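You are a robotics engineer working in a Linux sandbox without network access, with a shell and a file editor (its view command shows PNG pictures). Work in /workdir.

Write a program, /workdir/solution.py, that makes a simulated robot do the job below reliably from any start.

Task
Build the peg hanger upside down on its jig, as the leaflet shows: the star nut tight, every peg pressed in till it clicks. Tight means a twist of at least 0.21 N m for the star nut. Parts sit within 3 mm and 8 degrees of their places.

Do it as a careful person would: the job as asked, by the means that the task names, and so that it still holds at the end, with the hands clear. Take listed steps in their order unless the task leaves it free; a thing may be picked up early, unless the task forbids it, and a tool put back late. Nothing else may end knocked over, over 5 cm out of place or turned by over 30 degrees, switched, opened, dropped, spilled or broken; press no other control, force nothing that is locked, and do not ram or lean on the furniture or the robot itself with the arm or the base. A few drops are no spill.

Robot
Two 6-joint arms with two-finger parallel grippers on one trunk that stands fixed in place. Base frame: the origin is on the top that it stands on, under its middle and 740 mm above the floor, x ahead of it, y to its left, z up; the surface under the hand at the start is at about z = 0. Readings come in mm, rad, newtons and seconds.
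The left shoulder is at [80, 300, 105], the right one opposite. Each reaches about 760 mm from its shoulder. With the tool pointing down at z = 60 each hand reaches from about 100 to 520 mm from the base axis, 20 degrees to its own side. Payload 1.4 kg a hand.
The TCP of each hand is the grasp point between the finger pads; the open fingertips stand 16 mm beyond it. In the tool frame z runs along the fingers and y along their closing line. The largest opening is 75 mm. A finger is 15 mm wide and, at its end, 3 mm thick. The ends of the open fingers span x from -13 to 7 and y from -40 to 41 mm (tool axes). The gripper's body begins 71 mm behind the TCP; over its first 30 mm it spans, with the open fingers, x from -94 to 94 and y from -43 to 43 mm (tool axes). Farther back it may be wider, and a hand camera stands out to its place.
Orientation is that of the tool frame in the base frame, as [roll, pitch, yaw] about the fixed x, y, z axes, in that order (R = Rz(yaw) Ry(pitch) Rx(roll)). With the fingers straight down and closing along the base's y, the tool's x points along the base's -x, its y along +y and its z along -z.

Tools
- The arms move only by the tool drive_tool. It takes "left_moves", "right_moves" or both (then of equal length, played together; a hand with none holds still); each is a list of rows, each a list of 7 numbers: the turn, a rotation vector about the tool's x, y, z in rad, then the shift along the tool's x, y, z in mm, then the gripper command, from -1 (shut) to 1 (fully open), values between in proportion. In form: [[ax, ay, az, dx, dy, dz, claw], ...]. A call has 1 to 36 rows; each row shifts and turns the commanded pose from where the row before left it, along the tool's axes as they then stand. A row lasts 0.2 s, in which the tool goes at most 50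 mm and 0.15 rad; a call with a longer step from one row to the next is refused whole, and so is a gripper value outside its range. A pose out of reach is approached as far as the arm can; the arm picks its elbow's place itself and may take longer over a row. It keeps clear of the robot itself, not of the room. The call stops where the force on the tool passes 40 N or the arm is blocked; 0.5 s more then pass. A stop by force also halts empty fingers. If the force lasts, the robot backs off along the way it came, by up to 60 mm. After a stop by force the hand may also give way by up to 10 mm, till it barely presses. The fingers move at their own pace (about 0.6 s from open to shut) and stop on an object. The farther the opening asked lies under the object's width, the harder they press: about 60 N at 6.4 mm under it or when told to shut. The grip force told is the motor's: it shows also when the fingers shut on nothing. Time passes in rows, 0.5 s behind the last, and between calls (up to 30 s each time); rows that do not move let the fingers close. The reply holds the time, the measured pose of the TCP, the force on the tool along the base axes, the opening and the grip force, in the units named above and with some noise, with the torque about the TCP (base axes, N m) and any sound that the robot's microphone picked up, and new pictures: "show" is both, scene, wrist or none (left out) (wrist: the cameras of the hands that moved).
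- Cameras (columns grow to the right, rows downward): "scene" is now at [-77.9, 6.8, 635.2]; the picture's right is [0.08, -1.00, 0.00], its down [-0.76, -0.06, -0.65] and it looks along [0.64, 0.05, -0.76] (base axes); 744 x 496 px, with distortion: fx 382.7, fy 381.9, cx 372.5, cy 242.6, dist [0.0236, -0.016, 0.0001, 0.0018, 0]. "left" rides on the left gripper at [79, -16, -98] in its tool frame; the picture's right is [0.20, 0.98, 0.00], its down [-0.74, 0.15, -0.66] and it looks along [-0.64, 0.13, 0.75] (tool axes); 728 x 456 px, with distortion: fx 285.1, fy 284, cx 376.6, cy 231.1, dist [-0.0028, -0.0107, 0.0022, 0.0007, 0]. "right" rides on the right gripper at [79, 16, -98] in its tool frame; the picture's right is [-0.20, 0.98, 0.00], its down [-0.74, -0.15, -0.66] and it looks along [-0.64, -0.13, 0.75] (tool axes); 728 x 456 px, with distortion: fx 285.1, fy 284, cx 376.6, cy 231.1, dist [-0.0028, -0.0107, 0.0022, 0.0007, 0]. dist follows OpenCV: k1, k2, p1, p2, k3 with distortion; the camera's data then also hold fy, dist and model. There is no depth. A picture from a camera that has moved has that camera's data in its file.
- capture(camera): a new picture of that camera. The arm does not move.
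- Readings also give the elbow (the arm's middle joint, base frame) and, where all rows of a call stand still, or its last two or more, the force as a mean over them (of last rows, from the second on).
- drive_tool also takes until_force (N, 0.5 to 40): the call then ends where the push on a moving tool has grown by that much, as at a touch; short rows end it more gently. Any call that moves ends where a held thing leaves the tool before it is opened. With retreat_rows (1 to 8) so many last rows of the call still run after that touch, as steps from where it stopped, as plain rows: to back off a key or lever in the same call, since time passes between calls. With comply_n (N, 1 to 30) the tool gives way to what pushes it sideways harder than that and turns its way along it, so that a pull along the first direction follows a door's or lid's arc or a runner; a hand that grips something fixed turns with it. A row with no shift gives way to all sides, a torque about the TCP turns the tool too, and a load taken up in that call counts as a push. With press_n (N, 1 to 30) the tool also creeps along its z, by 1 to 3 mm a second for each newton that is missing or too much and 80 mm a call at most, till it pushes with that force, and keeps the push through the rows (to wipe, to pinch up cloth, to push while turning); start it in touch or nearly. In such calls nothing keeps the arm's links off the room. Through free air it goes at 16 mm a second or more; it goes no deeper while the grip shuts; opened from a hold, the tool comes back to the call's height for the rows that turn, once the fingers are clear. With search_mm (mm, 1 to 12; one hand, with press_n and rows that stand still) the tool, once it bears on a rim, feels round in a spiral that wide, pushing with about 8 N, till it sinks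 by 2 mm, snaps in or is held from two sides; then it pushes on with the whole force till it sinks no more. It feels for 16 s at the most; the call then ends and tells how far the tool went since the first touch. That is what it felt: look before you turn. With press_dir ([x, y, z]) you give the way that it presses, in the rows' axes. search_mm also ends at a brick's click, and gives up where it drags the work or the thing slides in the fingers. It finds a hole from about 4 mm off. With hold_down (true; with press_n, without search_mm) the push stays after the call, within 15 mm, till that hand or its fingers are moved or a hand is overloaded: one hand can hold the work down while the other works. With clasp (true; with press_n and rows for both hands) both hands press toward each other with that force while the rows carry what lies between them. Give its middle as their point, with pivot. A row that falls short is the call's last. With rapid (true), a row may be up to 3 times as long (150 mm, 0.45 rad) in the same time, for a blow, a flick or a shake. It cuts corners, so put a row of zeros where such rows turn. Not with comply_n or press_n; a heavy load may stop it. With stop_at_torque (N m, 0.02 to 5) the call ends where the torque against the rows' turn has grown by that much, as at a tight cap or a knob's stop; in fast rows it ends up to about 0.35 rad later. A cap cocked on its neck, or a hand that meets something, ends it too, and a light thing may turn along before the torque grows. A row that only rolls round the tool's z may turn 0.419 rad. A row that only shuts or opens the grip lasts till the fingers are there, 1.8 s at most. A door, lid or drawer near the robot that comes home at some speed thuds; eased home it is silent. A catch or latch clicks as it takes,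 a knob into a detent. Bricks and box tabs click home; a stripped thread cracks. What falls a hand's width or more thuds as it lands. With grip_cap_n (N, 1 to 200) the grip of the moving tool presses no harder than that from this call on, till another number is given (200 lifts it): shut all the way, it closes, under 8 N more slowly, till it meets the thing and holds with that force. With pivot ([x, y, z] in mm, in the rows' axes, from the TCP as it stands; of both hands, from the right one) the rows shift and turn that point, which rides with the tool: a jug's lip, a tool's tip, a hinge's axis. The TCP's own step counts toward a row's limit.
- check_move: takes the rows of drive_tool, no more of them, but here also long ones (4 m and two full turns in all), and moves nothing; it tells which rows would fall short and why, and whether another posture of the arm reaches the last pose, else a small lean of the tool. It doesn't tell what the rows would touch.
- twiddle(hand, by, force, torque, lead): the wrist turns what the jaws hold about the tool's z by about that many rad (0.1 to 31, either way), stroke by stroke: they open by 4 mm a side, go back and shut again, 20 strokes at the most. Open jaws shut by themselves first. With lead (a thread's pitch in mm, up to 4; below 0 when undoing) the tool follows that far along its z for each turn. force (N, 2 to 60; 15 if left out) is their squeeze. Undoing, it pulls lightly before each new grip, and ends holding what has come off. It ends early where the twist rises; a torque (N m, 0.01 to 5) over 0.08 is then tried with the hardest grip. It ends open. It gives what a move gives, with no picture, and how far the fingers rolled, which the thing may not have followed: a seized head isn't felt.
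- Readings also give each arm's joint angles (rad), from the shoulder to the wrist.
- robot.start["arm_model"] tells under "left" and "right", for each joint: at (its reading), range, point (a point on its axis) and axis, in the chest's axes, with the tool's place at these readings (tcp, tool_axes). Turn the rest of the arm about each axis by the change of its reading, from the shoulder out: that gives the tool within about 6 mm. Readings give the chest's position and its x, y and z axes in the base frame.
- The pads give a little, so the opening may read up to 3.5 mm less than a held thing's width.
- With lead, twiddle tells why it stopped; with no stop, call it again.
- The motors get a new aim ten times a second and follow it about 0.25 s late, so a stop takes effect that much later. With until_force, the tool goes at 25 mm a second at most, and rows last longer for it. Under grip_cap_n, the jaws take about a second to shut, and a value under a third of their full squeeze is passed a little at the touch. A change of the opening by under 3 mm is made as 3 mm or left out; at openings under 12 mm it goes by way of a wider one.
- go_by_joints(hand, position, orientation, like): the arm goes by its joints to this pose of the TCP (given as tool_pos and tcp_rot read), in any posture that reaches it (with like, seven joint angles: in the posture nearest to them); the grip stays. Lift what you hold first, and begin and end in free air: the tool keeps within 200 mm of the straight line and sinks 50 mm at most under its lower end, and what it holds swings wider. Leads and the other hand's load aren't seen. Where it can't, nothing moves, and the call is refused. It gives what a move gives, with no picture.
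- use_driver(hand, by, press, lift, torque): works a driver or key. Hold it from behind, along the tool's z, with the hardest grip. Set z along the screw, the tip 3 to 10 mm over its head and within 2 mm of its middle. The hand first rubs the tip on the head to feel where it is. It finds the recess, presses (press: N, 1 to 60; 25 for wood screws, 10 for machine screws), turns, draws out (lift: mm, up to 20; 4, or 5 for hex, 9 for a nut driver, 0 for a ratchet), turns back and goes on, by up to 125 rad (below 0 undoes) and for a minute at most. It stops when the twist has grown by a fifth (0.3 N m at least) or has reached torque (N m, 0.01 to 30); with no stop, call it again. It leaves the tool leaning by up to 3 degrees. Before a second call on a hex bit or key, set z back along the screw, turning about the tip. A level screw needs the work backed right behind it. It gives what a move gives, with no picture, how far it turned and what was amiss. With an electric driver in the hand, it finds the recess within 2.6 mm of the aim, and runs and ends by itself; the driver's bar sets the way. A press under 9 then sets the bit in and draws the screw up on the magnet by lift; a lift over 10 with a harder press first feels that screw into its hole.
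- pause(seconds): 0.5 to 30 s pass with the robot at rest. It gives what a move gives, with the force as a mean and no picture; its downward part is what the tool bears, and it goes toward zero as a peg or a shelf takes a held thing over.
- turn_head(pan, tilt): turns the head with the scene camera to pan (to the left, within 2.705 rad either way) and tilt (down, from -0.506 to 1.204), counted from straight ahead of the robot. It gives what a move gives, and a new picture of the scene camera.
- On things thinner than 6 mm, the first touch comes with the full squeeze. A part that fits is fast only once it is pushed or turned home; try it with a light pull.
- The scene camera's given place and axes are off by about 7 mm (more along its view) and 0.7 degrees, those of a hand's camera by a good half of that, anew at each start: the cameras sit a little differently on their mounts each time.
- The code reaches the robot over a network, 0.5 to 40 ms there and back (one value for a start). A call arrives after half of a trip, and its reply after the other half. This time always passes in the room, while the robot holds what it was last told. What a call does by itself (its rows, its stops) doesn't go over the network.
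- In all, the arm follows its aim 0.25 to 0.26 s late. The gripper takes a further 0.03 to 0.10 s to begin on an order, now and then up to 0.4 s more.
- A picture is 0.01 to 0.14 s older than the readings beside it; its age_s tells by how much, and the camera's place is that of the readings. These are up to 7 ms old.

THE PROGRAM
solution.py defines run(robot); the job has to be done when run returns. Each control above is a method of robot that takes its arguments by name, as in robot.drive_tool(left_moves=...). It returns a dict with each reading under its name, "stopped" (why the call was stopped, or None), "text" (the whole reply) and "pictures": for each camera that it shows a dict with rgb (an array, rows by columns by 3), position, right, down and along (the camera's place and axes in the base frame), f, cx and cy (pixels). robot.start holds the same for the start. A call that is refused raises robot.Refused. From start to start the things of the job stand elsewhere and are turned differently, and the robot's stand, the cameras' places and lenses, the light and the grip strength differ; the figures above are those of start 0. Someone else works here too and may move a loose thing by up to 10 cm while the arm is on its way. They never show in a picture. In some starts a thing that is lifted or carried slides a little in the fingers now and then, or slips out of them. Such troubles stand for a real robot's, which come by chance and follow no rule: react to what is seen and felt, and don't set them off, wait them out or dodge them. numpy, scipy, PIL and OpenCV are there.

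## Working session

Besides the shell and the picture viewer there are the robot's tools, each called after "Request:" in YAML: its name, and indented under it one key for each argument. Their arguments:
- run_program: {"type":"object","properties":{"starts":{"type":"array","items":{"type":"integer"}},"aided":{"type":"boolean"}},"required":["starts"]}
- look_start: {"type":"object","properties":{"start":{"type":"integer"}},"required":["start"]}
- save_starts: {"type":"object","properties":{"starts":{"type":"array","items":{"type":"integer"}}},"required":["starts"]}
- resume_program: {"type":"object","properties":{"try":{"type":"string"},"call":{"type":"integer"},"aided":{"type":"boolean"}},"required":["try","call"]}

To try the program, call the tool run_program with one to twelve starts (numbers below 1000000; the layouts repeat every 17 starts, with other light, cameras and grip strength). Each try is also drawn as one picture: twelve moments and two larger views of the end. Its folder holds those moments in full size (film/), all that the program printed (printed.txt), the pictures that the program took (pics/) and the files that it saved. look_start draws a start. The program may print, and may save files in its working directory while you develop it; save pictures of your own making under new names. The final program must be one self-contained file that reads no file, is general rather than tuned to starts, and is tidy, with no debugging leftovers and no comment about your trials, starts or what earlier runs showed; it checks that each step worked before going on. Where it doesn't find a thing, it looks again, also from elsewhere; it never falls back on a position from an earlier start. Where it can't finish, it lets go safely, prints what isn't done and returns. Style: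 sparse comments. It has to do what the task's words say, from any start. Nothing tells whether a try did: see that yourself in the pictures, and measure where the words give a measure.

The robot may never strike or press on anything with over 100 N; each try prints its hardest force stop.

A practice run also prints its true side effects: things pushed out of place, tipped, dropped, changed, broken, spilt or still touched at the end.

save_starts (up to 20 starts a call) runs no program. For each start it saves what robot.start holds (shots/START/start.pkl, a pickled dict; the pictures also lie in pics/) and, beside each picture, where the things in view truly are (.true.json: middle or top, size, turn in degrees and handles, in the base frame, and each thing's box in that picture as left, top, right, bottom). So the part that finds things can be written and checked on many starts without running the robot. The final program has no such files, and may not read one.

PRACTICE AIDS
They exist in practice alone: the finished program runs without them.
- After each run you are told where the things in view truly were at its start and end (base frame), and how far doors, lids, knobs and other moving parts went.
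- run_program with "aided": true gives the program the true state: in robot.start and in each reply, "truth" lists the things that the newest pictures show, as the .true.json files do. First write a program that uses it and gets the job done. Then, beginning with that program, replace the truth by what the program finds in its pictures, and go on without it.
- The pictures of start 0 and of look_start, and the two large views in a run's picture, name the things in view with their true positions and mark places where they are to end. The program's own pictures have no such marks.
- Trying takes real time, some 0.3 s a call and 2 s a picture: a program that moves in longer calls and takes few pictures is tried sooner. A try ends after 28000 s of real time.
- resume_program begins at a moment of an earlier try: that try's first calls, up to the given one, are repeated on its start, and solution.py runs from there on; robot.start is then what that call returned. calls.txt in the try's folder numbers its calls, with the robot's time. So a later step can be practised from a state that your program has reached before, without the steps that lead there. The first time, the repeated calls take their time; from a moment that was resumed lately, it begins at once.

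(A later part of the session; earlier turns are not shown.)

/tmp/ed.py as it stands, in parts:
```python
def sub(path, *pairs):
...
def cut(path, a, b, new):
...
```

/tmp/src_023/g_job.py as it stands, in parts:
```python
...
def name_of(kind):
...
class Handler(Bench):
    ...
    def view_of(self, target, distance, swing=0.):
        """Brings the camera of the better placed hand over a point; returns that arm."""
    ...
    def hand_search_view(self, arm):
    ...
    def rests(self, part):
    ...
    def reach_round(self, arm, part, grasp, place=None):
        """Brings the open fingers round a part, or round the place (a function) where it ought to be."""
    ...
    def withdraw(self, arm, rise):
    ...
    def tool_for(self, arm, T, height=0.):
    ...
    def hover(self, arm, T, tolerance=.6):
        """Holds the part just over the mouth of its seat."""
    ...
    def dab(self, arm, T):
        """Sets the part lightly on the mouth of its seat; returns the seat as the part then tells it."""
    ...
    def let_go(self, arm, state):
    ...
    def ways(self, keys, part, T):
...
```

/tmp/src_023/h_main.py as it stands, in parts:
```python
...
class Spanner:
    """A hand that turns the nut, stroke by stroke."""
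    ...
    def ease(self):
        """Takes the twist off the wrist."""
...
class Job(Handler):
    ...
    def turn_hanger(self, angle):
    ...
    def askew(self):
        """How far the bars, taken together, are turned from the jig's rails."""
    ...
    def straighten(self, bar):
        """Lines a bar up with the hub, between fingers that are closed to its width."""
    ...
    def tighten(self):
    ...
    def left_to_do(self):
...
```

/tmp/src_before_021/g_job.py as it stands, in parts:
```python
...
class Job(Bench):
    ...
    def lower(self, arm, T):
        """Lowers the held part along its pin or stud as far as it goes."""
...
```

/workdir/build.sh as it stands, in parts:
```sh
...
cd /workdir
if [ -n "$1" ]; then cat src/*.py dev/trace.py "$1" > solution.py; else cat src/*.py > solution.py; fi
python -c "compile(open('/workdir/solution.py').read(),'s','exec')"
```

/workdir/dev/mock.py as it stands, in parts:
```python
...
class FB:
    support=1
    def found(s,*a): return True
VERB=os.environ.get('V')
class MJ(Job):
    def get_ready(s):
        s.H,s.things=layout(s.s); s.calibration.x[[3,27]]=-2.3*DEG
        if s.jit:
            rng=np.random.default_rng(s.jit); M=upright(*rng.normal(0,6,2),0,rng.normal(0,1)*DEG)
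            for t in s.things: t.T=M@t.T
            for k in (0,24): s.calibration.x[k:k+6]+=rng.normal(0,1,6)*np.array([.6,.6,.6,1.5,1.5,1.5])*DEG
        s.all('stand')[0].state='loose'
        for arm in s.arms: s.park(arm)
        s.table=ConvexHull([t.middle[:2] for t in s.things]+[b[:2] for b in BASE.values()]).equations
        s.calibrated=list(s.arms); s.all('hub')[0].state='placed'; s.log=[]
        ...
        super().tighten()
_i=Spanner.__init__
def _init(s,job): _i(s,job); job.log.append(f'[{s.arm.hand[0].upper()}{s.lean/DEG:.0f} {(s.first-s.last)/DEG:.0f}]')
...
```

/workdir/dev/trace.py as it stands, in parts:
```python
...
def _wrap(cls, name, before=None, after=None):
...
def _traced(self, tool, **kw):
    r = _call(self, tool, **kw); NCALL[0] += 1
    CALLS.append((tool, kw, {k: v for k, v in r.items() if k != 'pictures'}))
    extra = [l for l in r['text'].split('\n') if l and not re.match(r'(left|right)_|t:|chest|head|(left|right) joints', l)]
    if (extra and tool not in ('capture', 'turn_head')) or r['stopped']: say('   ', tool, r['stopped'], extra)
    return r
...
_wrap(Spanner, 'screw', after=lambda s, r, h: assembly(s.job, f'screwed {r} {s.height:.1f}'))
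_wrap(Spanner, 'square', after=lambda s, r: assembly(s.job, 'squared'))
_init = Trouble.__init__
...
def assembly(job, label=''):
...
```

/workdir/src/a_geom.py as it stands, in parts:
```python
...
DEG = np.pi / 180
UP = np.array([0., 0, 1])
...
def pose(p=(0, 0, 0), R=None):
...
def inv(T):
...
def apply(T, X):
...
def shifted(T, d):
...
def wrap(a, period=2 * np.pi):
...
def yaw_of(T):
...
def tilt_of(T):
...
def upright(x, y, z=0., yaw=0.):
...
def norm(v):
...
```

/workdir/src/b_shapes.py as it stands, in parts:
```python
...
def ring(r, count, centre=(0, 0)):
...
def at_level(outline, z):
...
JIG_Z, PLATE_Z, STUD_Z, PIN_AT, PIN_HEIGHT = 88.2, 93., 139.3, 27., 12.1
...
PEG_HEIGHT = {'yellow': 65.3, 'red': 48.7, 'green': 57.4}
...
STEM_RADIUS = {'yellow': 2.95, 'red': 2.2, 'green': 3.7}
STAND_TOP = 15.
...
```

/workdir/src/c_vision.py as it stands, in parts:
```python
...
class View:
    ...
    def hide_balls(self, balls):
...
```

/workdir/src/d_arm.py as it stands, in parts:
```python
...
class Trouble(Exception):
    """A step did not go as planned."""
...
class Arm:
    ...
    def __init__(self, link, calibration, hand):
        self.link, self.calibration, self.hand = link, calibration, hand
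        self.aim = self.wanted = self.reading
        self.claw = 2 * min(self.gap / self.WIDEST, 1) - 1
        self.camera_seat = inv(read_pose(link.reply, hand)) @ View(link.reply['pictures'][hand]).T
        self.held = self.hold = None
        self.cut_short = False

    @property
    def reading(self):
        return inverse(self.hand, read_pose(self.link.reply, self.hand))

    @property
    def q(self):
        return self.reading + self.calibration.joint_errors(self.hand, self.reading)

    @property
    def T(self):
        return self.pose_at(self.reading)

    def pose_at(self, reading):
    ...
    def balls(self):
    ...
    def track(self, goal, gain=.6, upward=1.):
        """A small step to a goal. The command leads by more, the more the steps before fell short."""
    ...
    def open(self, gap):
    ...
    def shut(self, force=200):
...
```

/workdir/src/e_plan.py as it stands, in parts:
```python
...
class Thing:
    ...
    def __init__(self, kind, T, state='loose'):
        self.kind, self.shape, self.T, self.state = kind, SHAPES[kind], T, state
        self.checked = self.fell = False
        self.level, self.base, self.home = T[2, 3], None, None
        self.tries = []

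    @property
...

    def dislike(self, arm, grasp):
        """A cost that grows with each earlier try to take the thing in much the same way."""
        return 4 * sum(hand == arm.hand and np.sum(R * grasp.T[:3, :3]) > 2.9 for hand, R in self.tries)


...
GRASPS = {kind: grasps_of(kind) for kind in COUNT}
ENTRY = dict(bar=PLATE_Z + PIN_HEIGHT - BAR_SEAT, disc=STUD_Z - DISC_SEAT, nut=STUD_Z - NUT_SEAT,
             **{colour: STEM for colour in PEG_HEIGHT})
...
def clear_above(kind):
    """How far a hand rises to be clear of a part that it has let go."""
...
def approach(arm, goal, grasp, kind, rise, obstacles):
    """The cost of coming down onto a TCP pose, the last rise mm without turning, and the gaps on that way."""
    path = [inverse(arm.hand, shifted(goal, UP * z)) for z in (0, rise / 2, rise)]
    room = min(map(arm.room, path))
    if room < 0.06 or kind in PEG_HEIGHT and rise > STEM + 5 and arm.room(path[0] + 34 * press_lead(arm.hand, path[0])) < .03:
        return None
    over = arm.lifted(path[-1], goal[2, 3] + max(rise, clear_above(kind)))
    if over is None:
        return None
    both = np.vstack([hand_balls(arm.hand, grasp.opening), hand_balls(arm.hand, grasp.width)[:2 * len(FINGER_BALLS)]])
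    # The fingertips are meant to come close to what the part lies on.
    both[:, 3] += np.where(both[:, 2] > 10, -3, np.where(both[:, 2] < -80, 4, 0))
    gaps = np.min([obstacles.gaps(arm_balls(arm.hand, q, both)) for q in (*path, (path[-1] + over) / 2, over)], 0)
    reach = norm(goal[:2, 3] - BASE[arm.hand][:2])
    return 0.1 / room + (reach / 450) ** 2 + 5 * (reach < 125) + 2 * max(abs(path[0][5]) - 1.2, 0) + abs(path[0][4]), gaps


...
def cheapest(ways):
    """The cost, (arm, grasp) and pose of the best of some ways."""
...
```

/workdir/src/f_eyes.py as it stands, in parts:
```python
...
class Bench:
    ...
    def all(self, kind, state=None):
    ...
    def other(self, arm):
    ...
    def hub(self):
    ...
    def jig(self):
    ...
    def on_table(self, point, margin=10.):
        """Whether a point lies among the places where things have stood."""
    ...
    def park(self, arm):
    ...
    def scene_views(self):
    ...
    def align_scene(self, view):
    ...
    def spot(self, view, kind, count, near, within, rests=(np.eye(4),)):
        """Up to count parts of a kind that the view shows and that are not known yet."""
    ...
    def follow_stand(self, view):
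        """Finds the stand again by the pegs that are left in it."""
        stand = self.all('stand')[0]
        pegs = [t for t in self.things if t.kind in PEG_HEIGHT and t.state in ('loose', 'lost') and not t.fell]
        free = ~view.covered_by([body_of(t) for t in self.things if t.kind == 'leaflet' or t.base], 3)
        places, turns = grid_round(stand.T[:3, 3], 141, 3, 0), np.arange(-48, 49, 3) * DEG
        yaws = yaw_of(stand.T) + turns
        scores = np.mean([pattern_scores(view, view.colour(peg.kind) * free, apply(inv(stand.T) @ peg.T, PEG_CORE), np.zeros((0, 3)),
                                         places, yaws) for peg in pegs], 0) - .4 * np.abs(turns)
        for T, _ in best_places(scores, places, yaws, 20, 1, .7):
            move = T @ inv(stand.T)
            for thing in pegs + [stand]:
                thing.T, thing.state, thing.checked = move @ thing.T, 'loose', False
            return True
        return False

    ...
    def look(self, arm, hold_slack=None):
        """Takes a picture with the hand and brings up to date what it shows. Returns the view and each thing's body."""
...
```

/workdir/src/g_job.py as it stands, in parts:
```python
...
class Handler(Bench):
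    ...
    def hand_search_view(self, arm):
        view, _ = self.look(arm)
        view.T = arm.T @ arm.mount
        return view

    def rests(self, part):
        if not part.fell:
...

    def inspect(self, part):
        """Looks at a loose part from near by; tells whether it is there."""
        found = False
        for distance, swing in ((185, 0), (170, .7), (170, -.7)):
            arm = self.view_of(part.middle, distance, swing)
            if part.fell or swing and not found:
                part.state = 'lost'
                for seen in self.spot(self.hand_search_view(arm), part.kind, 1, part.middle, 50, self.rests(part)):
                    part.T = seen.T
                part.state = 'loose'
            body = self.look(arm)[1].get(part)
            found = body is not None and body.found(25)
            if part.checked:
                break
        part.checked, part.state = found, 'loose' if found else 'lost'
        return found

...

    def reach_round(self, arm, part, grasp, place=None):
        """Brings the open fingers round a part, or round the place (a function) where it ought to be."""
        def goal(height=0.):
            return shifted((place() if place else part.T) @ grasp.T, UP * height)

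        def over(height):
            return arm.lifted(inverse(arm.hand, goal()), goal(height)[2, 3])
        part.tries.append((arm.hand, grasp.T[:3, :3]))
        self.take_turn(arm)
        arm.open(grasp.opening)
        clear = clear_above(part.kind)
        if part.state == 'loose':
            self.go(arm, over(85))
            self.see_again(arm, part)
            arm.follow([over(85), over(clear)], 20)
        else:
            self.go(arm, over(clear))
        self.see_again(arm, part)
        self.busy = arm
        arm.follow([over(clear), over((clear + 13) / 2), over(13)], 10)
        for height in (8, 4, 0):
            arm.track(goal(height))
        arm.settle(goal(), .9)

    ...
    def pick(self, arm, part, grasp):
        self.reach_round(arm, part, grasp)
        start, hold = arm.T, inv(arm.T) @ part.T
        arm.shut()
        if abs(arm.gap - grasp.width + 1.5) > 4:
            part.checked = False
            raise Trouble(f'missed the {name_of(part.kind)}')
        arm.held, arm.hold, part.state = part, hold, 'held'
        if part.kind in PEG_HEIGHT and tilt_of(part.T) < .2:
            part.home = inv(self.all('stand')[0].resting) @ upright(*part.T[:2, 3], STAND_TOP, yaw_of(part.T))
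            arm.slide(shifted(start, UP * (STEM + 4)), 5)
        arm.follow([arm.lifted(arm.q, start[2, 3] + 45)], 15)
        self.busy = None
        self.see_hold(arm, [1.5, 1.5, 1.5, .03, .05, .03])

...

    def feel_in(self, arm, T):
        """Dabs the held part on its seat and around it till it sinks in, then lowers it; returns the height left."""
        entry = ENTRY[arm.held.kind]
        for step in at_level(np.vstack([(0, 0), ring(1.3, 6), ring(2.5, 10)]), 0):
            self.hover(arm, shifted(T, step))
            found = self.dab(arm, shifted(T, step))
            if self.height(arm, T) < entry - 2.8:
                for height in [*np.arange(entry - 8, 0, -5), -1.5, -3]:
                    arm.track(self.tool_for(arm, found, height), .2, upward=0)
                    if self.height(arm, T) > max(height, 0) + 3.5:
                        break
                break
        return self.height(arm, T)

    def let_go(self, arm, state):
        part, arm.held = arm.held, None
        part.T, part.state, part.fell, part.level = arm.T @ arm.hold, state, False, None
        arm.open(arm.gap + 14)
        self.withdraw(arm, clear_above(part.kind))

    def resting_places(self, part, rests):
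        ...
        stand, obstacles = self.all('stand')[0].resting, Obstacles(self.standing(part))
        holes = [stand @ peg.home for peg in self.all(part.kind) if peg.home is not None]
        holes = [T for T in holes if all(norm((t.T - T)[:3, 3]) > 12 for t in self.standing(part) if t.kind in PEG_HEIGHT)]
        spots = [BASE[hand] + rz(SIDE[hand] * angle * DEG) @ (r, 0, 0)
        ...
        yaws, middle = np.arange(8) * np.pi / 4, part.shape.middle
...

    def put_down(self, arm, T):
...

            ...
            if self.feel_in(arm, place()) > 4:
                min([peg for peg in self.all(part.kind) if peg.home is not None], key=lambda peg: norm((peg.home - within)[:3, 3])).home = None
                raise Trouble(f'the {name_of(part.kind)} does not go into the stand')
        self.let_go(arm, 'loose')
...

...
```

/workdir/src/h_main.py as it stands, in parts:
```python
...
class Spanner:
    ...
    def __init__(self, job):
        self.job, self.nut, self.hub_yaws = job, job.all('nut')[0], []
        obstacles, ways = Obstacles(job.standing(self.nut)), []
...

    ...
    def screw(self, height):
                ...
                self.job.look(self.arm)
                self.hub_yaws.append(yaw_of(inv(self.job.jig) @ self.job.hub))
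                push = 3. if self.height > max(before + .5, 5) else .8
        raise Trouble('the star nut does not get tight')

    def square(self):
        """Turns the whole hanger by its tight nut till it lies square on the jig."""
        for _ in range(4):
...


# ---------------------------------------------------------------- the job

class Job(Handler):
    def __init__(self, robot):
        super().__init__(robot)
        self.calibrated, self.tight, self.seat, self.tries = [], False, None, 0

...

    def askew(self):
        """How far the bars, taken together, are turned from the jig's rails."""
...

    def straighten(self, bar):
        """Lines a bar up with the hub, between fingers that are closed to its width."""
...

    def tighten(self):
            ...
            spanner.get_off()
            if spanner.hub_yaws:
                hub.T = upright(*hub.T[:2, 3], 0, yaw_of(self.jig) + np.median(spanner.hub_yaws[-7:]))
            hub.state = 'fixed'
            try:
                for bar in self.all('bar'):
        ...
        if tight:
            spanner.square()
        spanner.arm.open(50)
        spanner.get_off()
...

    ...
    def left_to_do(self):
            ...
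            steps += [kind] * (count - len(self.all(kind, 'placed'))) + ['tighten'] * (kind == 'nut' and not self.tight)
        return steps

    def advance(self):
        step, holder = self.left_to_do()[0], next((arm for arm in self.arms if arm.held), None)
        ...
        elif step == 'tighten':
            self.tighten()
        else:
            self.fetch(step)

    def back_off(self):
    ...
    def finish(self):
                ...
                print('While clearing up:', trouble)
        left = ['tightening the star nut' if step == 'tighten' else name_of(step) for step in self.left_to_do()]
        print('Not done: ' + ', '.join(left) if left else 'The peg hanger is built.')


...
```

```bash
cd /workdir && cp -r src /tmp/src_026 && cat > /tmp/e2.py <<'EOF'
import sys; sys.path.insert(0,'/tmp')
from ed import *
import re
s=open('src/d_arm.py').read(); s=re.sub(r'- \[71, \d+, \d+\]\)', '- [71, 62, 62])', s); open('src/d_arm.py','w').write(s)
sub('src/e_plan.py',
 ("5 * (reach < 125)", "5 * (reach < 145)"),
 ("""        self.level, self.base, self.home = T[2, 3], None, None
        self.tries = []
""", """        self.level, self.base = T[2, 3], None
        self.tries, self.sought = [], []
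"""),
 ("""    def dislike(self""", """    @property
    def in_stand(self):
        return self.kind in PEG_HEIGHT and self.state in ('loose', 'lost') and not self.fell

    def dislike(self"""))
sub('src/f_eyes.py',
 ("[t for t in self.things if t.kind in PEG_HEIGHT and t.state in ('loose', 'lost') and not t.fell]", "[t for t in self.things if t.in_stand]"))
G='src/g_job.py'
sub(G, ("""        view.T = arm.T @ arm.mount
        return view
""", """        view.T = arm.T @ arm.mount
        view.hide_balls(self.other(arm).balls())
        return view
"""))
cut(G, "    def inspect(self, part):", "    def reach_round(", '''    def views_of(self, targets, distance, swings=(0,)):
        """Brings a camera over each of the targets from each side, where that can be done; yields its arm."""
        for target, swing in itertools.product(targets, swings):
            try:
                arm = self.view_of(target, distance, swing)
            except Trouble:
                continue
            yield arm

    def inspect(self, part):
        """Looks at a loose part from near by; tells whether it is there."""
        found = False
        for number, arm in enumerate(self.views_of([part.middle], 180, (0, .7, -.7))):
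            if part.fell or number and not found:
                part.state = 'lost'
                for seen in self.spot(self.hand_search_view(arm), part.kind, 1, part.middle, 50, self.rests(part)):
                    part.T = seen.T
                part.state = 'loose'
            body = self.look(arm)[1].get(part)
            found = body is not None and body.found(25)
            if part.checked:
                break
        part.checked, part.state = found, 'loose' if found else 'lost'
        level = STAND_TOP * (part.kind in PEG_HEIGHT)
        if found and tilt_of(part.T) < .1 and abs(part.T[2, 3] - level) < 3:
            part.fell, part.level = False, level
        return found

    def search_views(self, last):
        """Views that may show a part that was last seen at a point: from over there, from the head, then from all round."""
        for arm in self.views_of([last * [1, 1, 0] + UP * 40], 260):
            yield self.hand_search_view(arm), last, 350
        for arm in self.arms:
            self.park(arm)
        for view in self.scene_views():
            self.align_scene(view)
            yield view, self.hub[:3, 3], 600
        around = [X for X in at_level(np.vstack([ring(230, 8), ring(400, 12)]) + self.hub[:2, 3], 0) if self.on_table(X, 100)]
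        for arm in self.views_of(sorted(around, key=lambda X: norm(X - last)), 280):
            yield self.hand_search_view(arm), arm.T[:3, 3], 400

    def seek(self, part):
        """Finds a part that is not where it was thought to be."""
        last = part.T
        for view, near, within in self.search_views(part.middle):
            if part.in_stand:
                if not self.follow_stand(view):
                    continue
                if self.inspect(part):
                    return
                part.fell = True
            for found in self.spot(view, part.kind, 3, near, within, self.rests(part)):
                if sum(norm(found.middle - place) < 25 for place in part.sought) < 2:
                    part.T, part.level, part.state, part.checked = found.T, found.level, 'loose', False
                    if self.inspect(part):
                        return
                    part.sought.append(found.middle)
                    break
        part.T, part.fell = last, True
        raise Trouble(f'the {name_of(part.kind)} is not to be found')

    def see_again(self, arm, part):
        """Makes sure that a loose part has not been moved; a hidden peg is judged by those beside it."""
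        shown = {thing: body for thing, body in self.look(arm)[1].items() if body.seen >= 25}
        signs = [shown[part]] if part in shown else [body for thing, body in shown.items() if thing.in_stand and part.in_stand]
        if part.state == 'loose' and signs and not any(body.found() for body in signs):
            part.state = 'lost'
            raise Trouble(f'the {name_of(part.kind)} is not where it was')

''')
sub(G, ("""            part.home = inv(self.all('stand')[0].resting) @ upright(*part.T[:2, 3], STAND_TOP, yaw_of(part.T))
""", ""),
 ("""        holes = [stand @ peg.home for peg in self.all(part.kind) if peg.home is not None]
""", """        holes = [stand @ pose(hole) for radius, hole in self.holes if radius >= STEM_RADIUS.get(part.kind, np.inf)]
"""),
 ("""                min([peg for peg in self.all(part.kind) if peg.home is not None], key=lambda peg: norm((peg.home - within)[:3, 3])).home = None
""", """                self.holes = [(radius, hole) for radius, hole in self.holes if norm(hole - within[:3, 3]) > 12]
"""))
cut(G, "    def feel_in(self, arm, T):", "    def let_go(", '''    def lower(self, arm, T):
        """Lowers a part that has found the mouth of its seat, and wiggles it where it sticks; the nut stops on its thread."""
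        wiggle = at_level(ring(2, 6 * (arm.held.kind != 'nut')), 0)
        for height in [*np.arange(ENTRY[arm.held.kind] - 8, 0, -5), -1.5, -3]:
            for step in [np.zeros(3), *wiggle]:
                arm.track(self.tool_for(arm, shifted(T, step), height), .2, upward=0)
                if self.height(arm, T) < max(height, 0) + 3.5:
                    break
            else:
                return

    def feel_in(self, arm, T):
        """Dabs the held part on its seat and around it till it sinks in, then lowers it; returns the height left."""
        for step in at_level(np.vstack([(0, 0), ring(1.3, 6), ring(2.5, 10)]), 0):
            self.hover(arm, shifted(T, step))
            found = self.dab(arm, shifted(T, step))
            if self.height(arm, T) < ENTRY[arm.held.kind] - 2.8:
                self.lower(arm, found)
                break
        return self.height(arm, T)

''')
H='src/h_main.py'
sub(H, ("self.job, self.nut, self.hub_yaws = job, job.all('nut')[0], []", "self.job, self.nut = job, job.all('nut')[0]"),
 ("""                self.hub_yaws.append(yaw_of(inv(self.job.jig) @ self.job.hub))
""", ""),
 ("self.calibrated, self.tight, self.seat, self.tries = [], False, None, 0", "self.calibrated, self.tight, self.squared, self.seat, self.tries = [], False, False, None, 0"))
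cut(H, "\n    def square(self):", "\n\n# ---------------------------------------------------------------- the job", "")
cut(H, "    def askew(self):", "    def straighten(", '''    def askew(self, along=120.):
        """How far the points at some length along the bars are turned from the jig's rails, taken together."""
        return np.mean([wrap(np.arctan2(*apply(inv(self.jig) @ bar.T, (along, 0, 0))[1::-1]), np.pi / 2) for bar in self.all('bar')])

    def square(self, arm):
        """Turns the whole hanger, by whatever of it the hand grips, till it lies square on the jig."""
        pads = np.outer((-.5, .5), (0, arm.gap, 0))
        for _ in range(4):
            self.look(arm)
            off, before = self.askew(), arm.T
            if abs(off) < .4 * DEG:
                break
            for _ in range(2):
                arm.track(self.hub @ upright(0, 0, 0, -off) @ inv(self.hub) @ before, .5)
            a, b = (apply(inv(self.hub) @ T, pads) for T in (before, arm.T))
            self.turn_hanger(np.cross(a, b)[:, 2].sum() / np.sum(a[:, :2] ** 2))

    def look_over(self):
        """Looks at the finished hanger, and turns it back by an outer peg if the pressing has left it askew."""
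        for tries_left in (3, 2, 1, 0):
            for arm in itertools.islice(self.views_of([apply(self.hub, UP * PLATE_Z)], 240, (0, .6, -.6)), 1):
                self.look(arm)
                self.look(arm)
            keys = list(itertools.product(self.arms, GRASPS['red']))
            _, key, peg = min([(*cheapest(self.ways(keys, peg, peg.T))[:2], peg) for peg in self.all('red')], key=lambda way: way[0])
            if abs(self.askew()) < .6 * DEG or key is None or not tries_left:
                break
            arm, grasp = key
            self.reach_round(arm, peg, grasp)
            arm.shut(15)
            self.square(arm)
            arm.open(grasp.opening)
            self.withdraw(arm, clear_above('red'))
        self.squared = True

''')
sub(H, ("""            if spanner.hub_yaws:
                hub.T = upright(*hub.T[:2, 3], 0, yaw_of(self.jig) + np.median(spanner.hub_yaws[-7:]))
            hub.state = 'fixed'
""", """            # The disc hides the hub, but the bars' holes sit on its pins.
            hub.T, hub.state = upright(*hub.T[:2, 3], 0, yaw_of(self.jig) + .8 * self.askew(0)), 'fixed'
"""),
 ("""            spanner.square()
""", """            self.square(spanner.arm)
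            spanner.ease()
"""),
 ("""        return steps

""", """        return steps + ['square'] * (not self.squared)

"""),
 ("""            self.tighten()
        else:""", """            self.tighten()
        elif step == 'square':
            self.look_over()
        else:"""),
 ("""        left = ['tightening the star nut' if step == 'tighten' else name_of(step) for step in self.left_to_do()]
""", """        words = dict(tighten='tightening the star nut', square='setting the hanger square on its jig')
        left = [words.get(step) or name_of(step) for step in self.left_to_do()]
"""))
sub('dev/trace.py', ("_wrap(Spanner, 'square', after=lambda s, r: assembly(s.job, 'squared'))", "_wrap(Job, 'square', before=lambda s, arm: assembly(s, f'to square {s.askew() * 57.3:.2f}'), after=lambda s, r, arm: assembly(s, f'squared {s.askew() * 57.3:.2f}'))\n_wrap(Job, 'look_over', after=lambda s, r: assembly(s, f'looked over {s.askew() * 57.3:.2f}'))"),
 ("    CALLS.append((tool, kw, {k: v for k, v in r.items() if k != 'pictures'}))\n", "    CALLS.append((tool, kw, {k: v for k, v in r.items() if k != 'pictures'}))\n    r.pop('truth', None)\n"))
sub('dev/mock.py', ("        s.all('stand')[0].state='loose'\n", "        s.all('stand')[0].state='loose'; s.holes=[(STEM_RADIUS[t.kind],(inv(s.all('stand')[0].T)@t.T)[:3,3]) for t in s.things if t.kind in PEG_HEIGHT]\n"),
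 ("    support=1\n", "    support=1; seen=100\n"),
 ("_i=Spanner.__init__", "    def look_over(s):\n        s.turn_hanger(2*DEG); s.link.robot.width=10; super().look_over(); s.log.append(f'askew {s.askew()/DEG:.2f}')\n_i=Spanner.__init__"))
EOF
python /tmp/e2.py && ./build.sh dev/full.py && python dev/lint.py; (python dev/mock.py 4 15 0 & python dev/mock.py 16 3 6; wait) 2>&1 | cut -c1-420
```

```text
unused local a in rounded
unused local centre in lathe
unused local count in lathe
unused local .0 in genexpr
unused local .0 in genexpr
unused local star in nut_shape
unused local side in finger_shape
unused local .0 in genexpr
unused local .0 in genexpr
unused local solids in fit
unused local .0 in genexpr
unused local at in search
unused local origin in search
unused local root in hand_balls
unused local points in arm_balls
unused local axes in arm_balls
unused local points in upper_arm_balls
unused local last in rows_to
unused local .0 in genexpr
unused local .0 in genexpr
unused local .0 in genexpr
unused local floor in grasps_of
unused local width in grasps_of
unused local height in grasps_of
unused local deep in grasps_of
unused local shallow in grasps_of
unused local obstacles in approach
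unused local gaps in costs
unused local taken in best
unused local .0 in genexpr
unused local arm in path_margin
unused local obstacles in path_margin
unused local on_tool in path_margin
unused local .0 in genexpr
unused local .0 in genexpr
unused local kind in all
unused local state in all
unused local but in standing
unused local free in follow_stand
unused local likely in survey
unused local .0 in genexpr
unused local .0 in genexpr
unused local but in blockers
unused local target in view_of
unused local distance in view_of
unused local swing in view_of
unused local .0 in genexpr
unused local .0 in genexpr
unused local rests in resting_places
unused local stand in resting_places
unused local obstacles in resting_places
unused local yaws in resting_places
unused local middle in resting_places
unused local .0 in genexpr
unused local merit in drag
unused local start in drag
unused local .0 in genexpr
unused local obstacles in __init__
unused local rise in swing
unused local z in seats
unused local bar in seats
unused local .0 in genexpr
unused local options in seat_ways
unused local .0 in genexpr
unused local along in askew
unused local .0 in genexpr
unused local keys in look_over
unused local .0 in genexpr
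unused local words in finish
unused globals {'peg_shape', 'run', 'grasps_of', 'finger_shape'}
unused attrs set()
unknown attrs set()
long lines [] lines 2348
The peg hanger is built.
4 0 bL5 bL5 bL10 bL15 dL15 nR20 [L15 120] yL35 yL25 yR15 yR35 rL30 rR15 rL30 rR0 PUT[ 268. -240.   15.]t0 rR25 gR25 askew 0.00 calls 590 rows 2477 looks 122 cpu 32
The peg hanger is built.
16 0 bL-20 bL15 bL45 DRAGTrue[-39. -22.] bL45 PUT[112. -45.   0.]t0 bL5 DRAGTrue[-39.  22.] dL45 nL20 [L20 120] yL20 yL15 yL20 yR50 rL15 rL20 rL30 rL25 gL20 askew -0.01 calls 587 rows 2499 looks 124 cpu 34
The peg hanger is built.
3 0 bR10 bR10 bR30 DRAGTrue[ 0. 45.] bR5 dR15 nR15 [R10 120] yR15 yR15 yR15 yR20 rR15 rR15 rR20 rR20 gR20 askew -0.00 calls 551 rows 2247 looks 116 cpu 24
The peg hanger is built.
15 0 bL15 bL15 bL40 DRAGTrue[39. 22.] bL-10 dL45 nR25 [L15 120] yL15 yL20 yR50 yR20 rR15 rL25 rL15 rL15 gL25 askew -0.00 calls 560 rows 2409 looks 115 cpu 31
The peg hanger is built.
6 0 bL5 bL5 bL15 bL-15 PUT[241. 323.   0.]t0 bL5 dL15 nR20 [L15 120] yR20 yR25 yR35 yR15 rL25 rR25 rR15 rR20 gR25 askew 0.02 calls 569 rows 2390 looks 119 cpu 23
The peg hanger is built.
0 0 bL10 bL5 bL15 bL5 dL15 nR25 [L15 120] yL25 yR20 yL30 yR15 rR15 rL35 rR25 rR20 gR25 askew 0.01 calls 549 rows 2349 looks 112 cpu 20
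```

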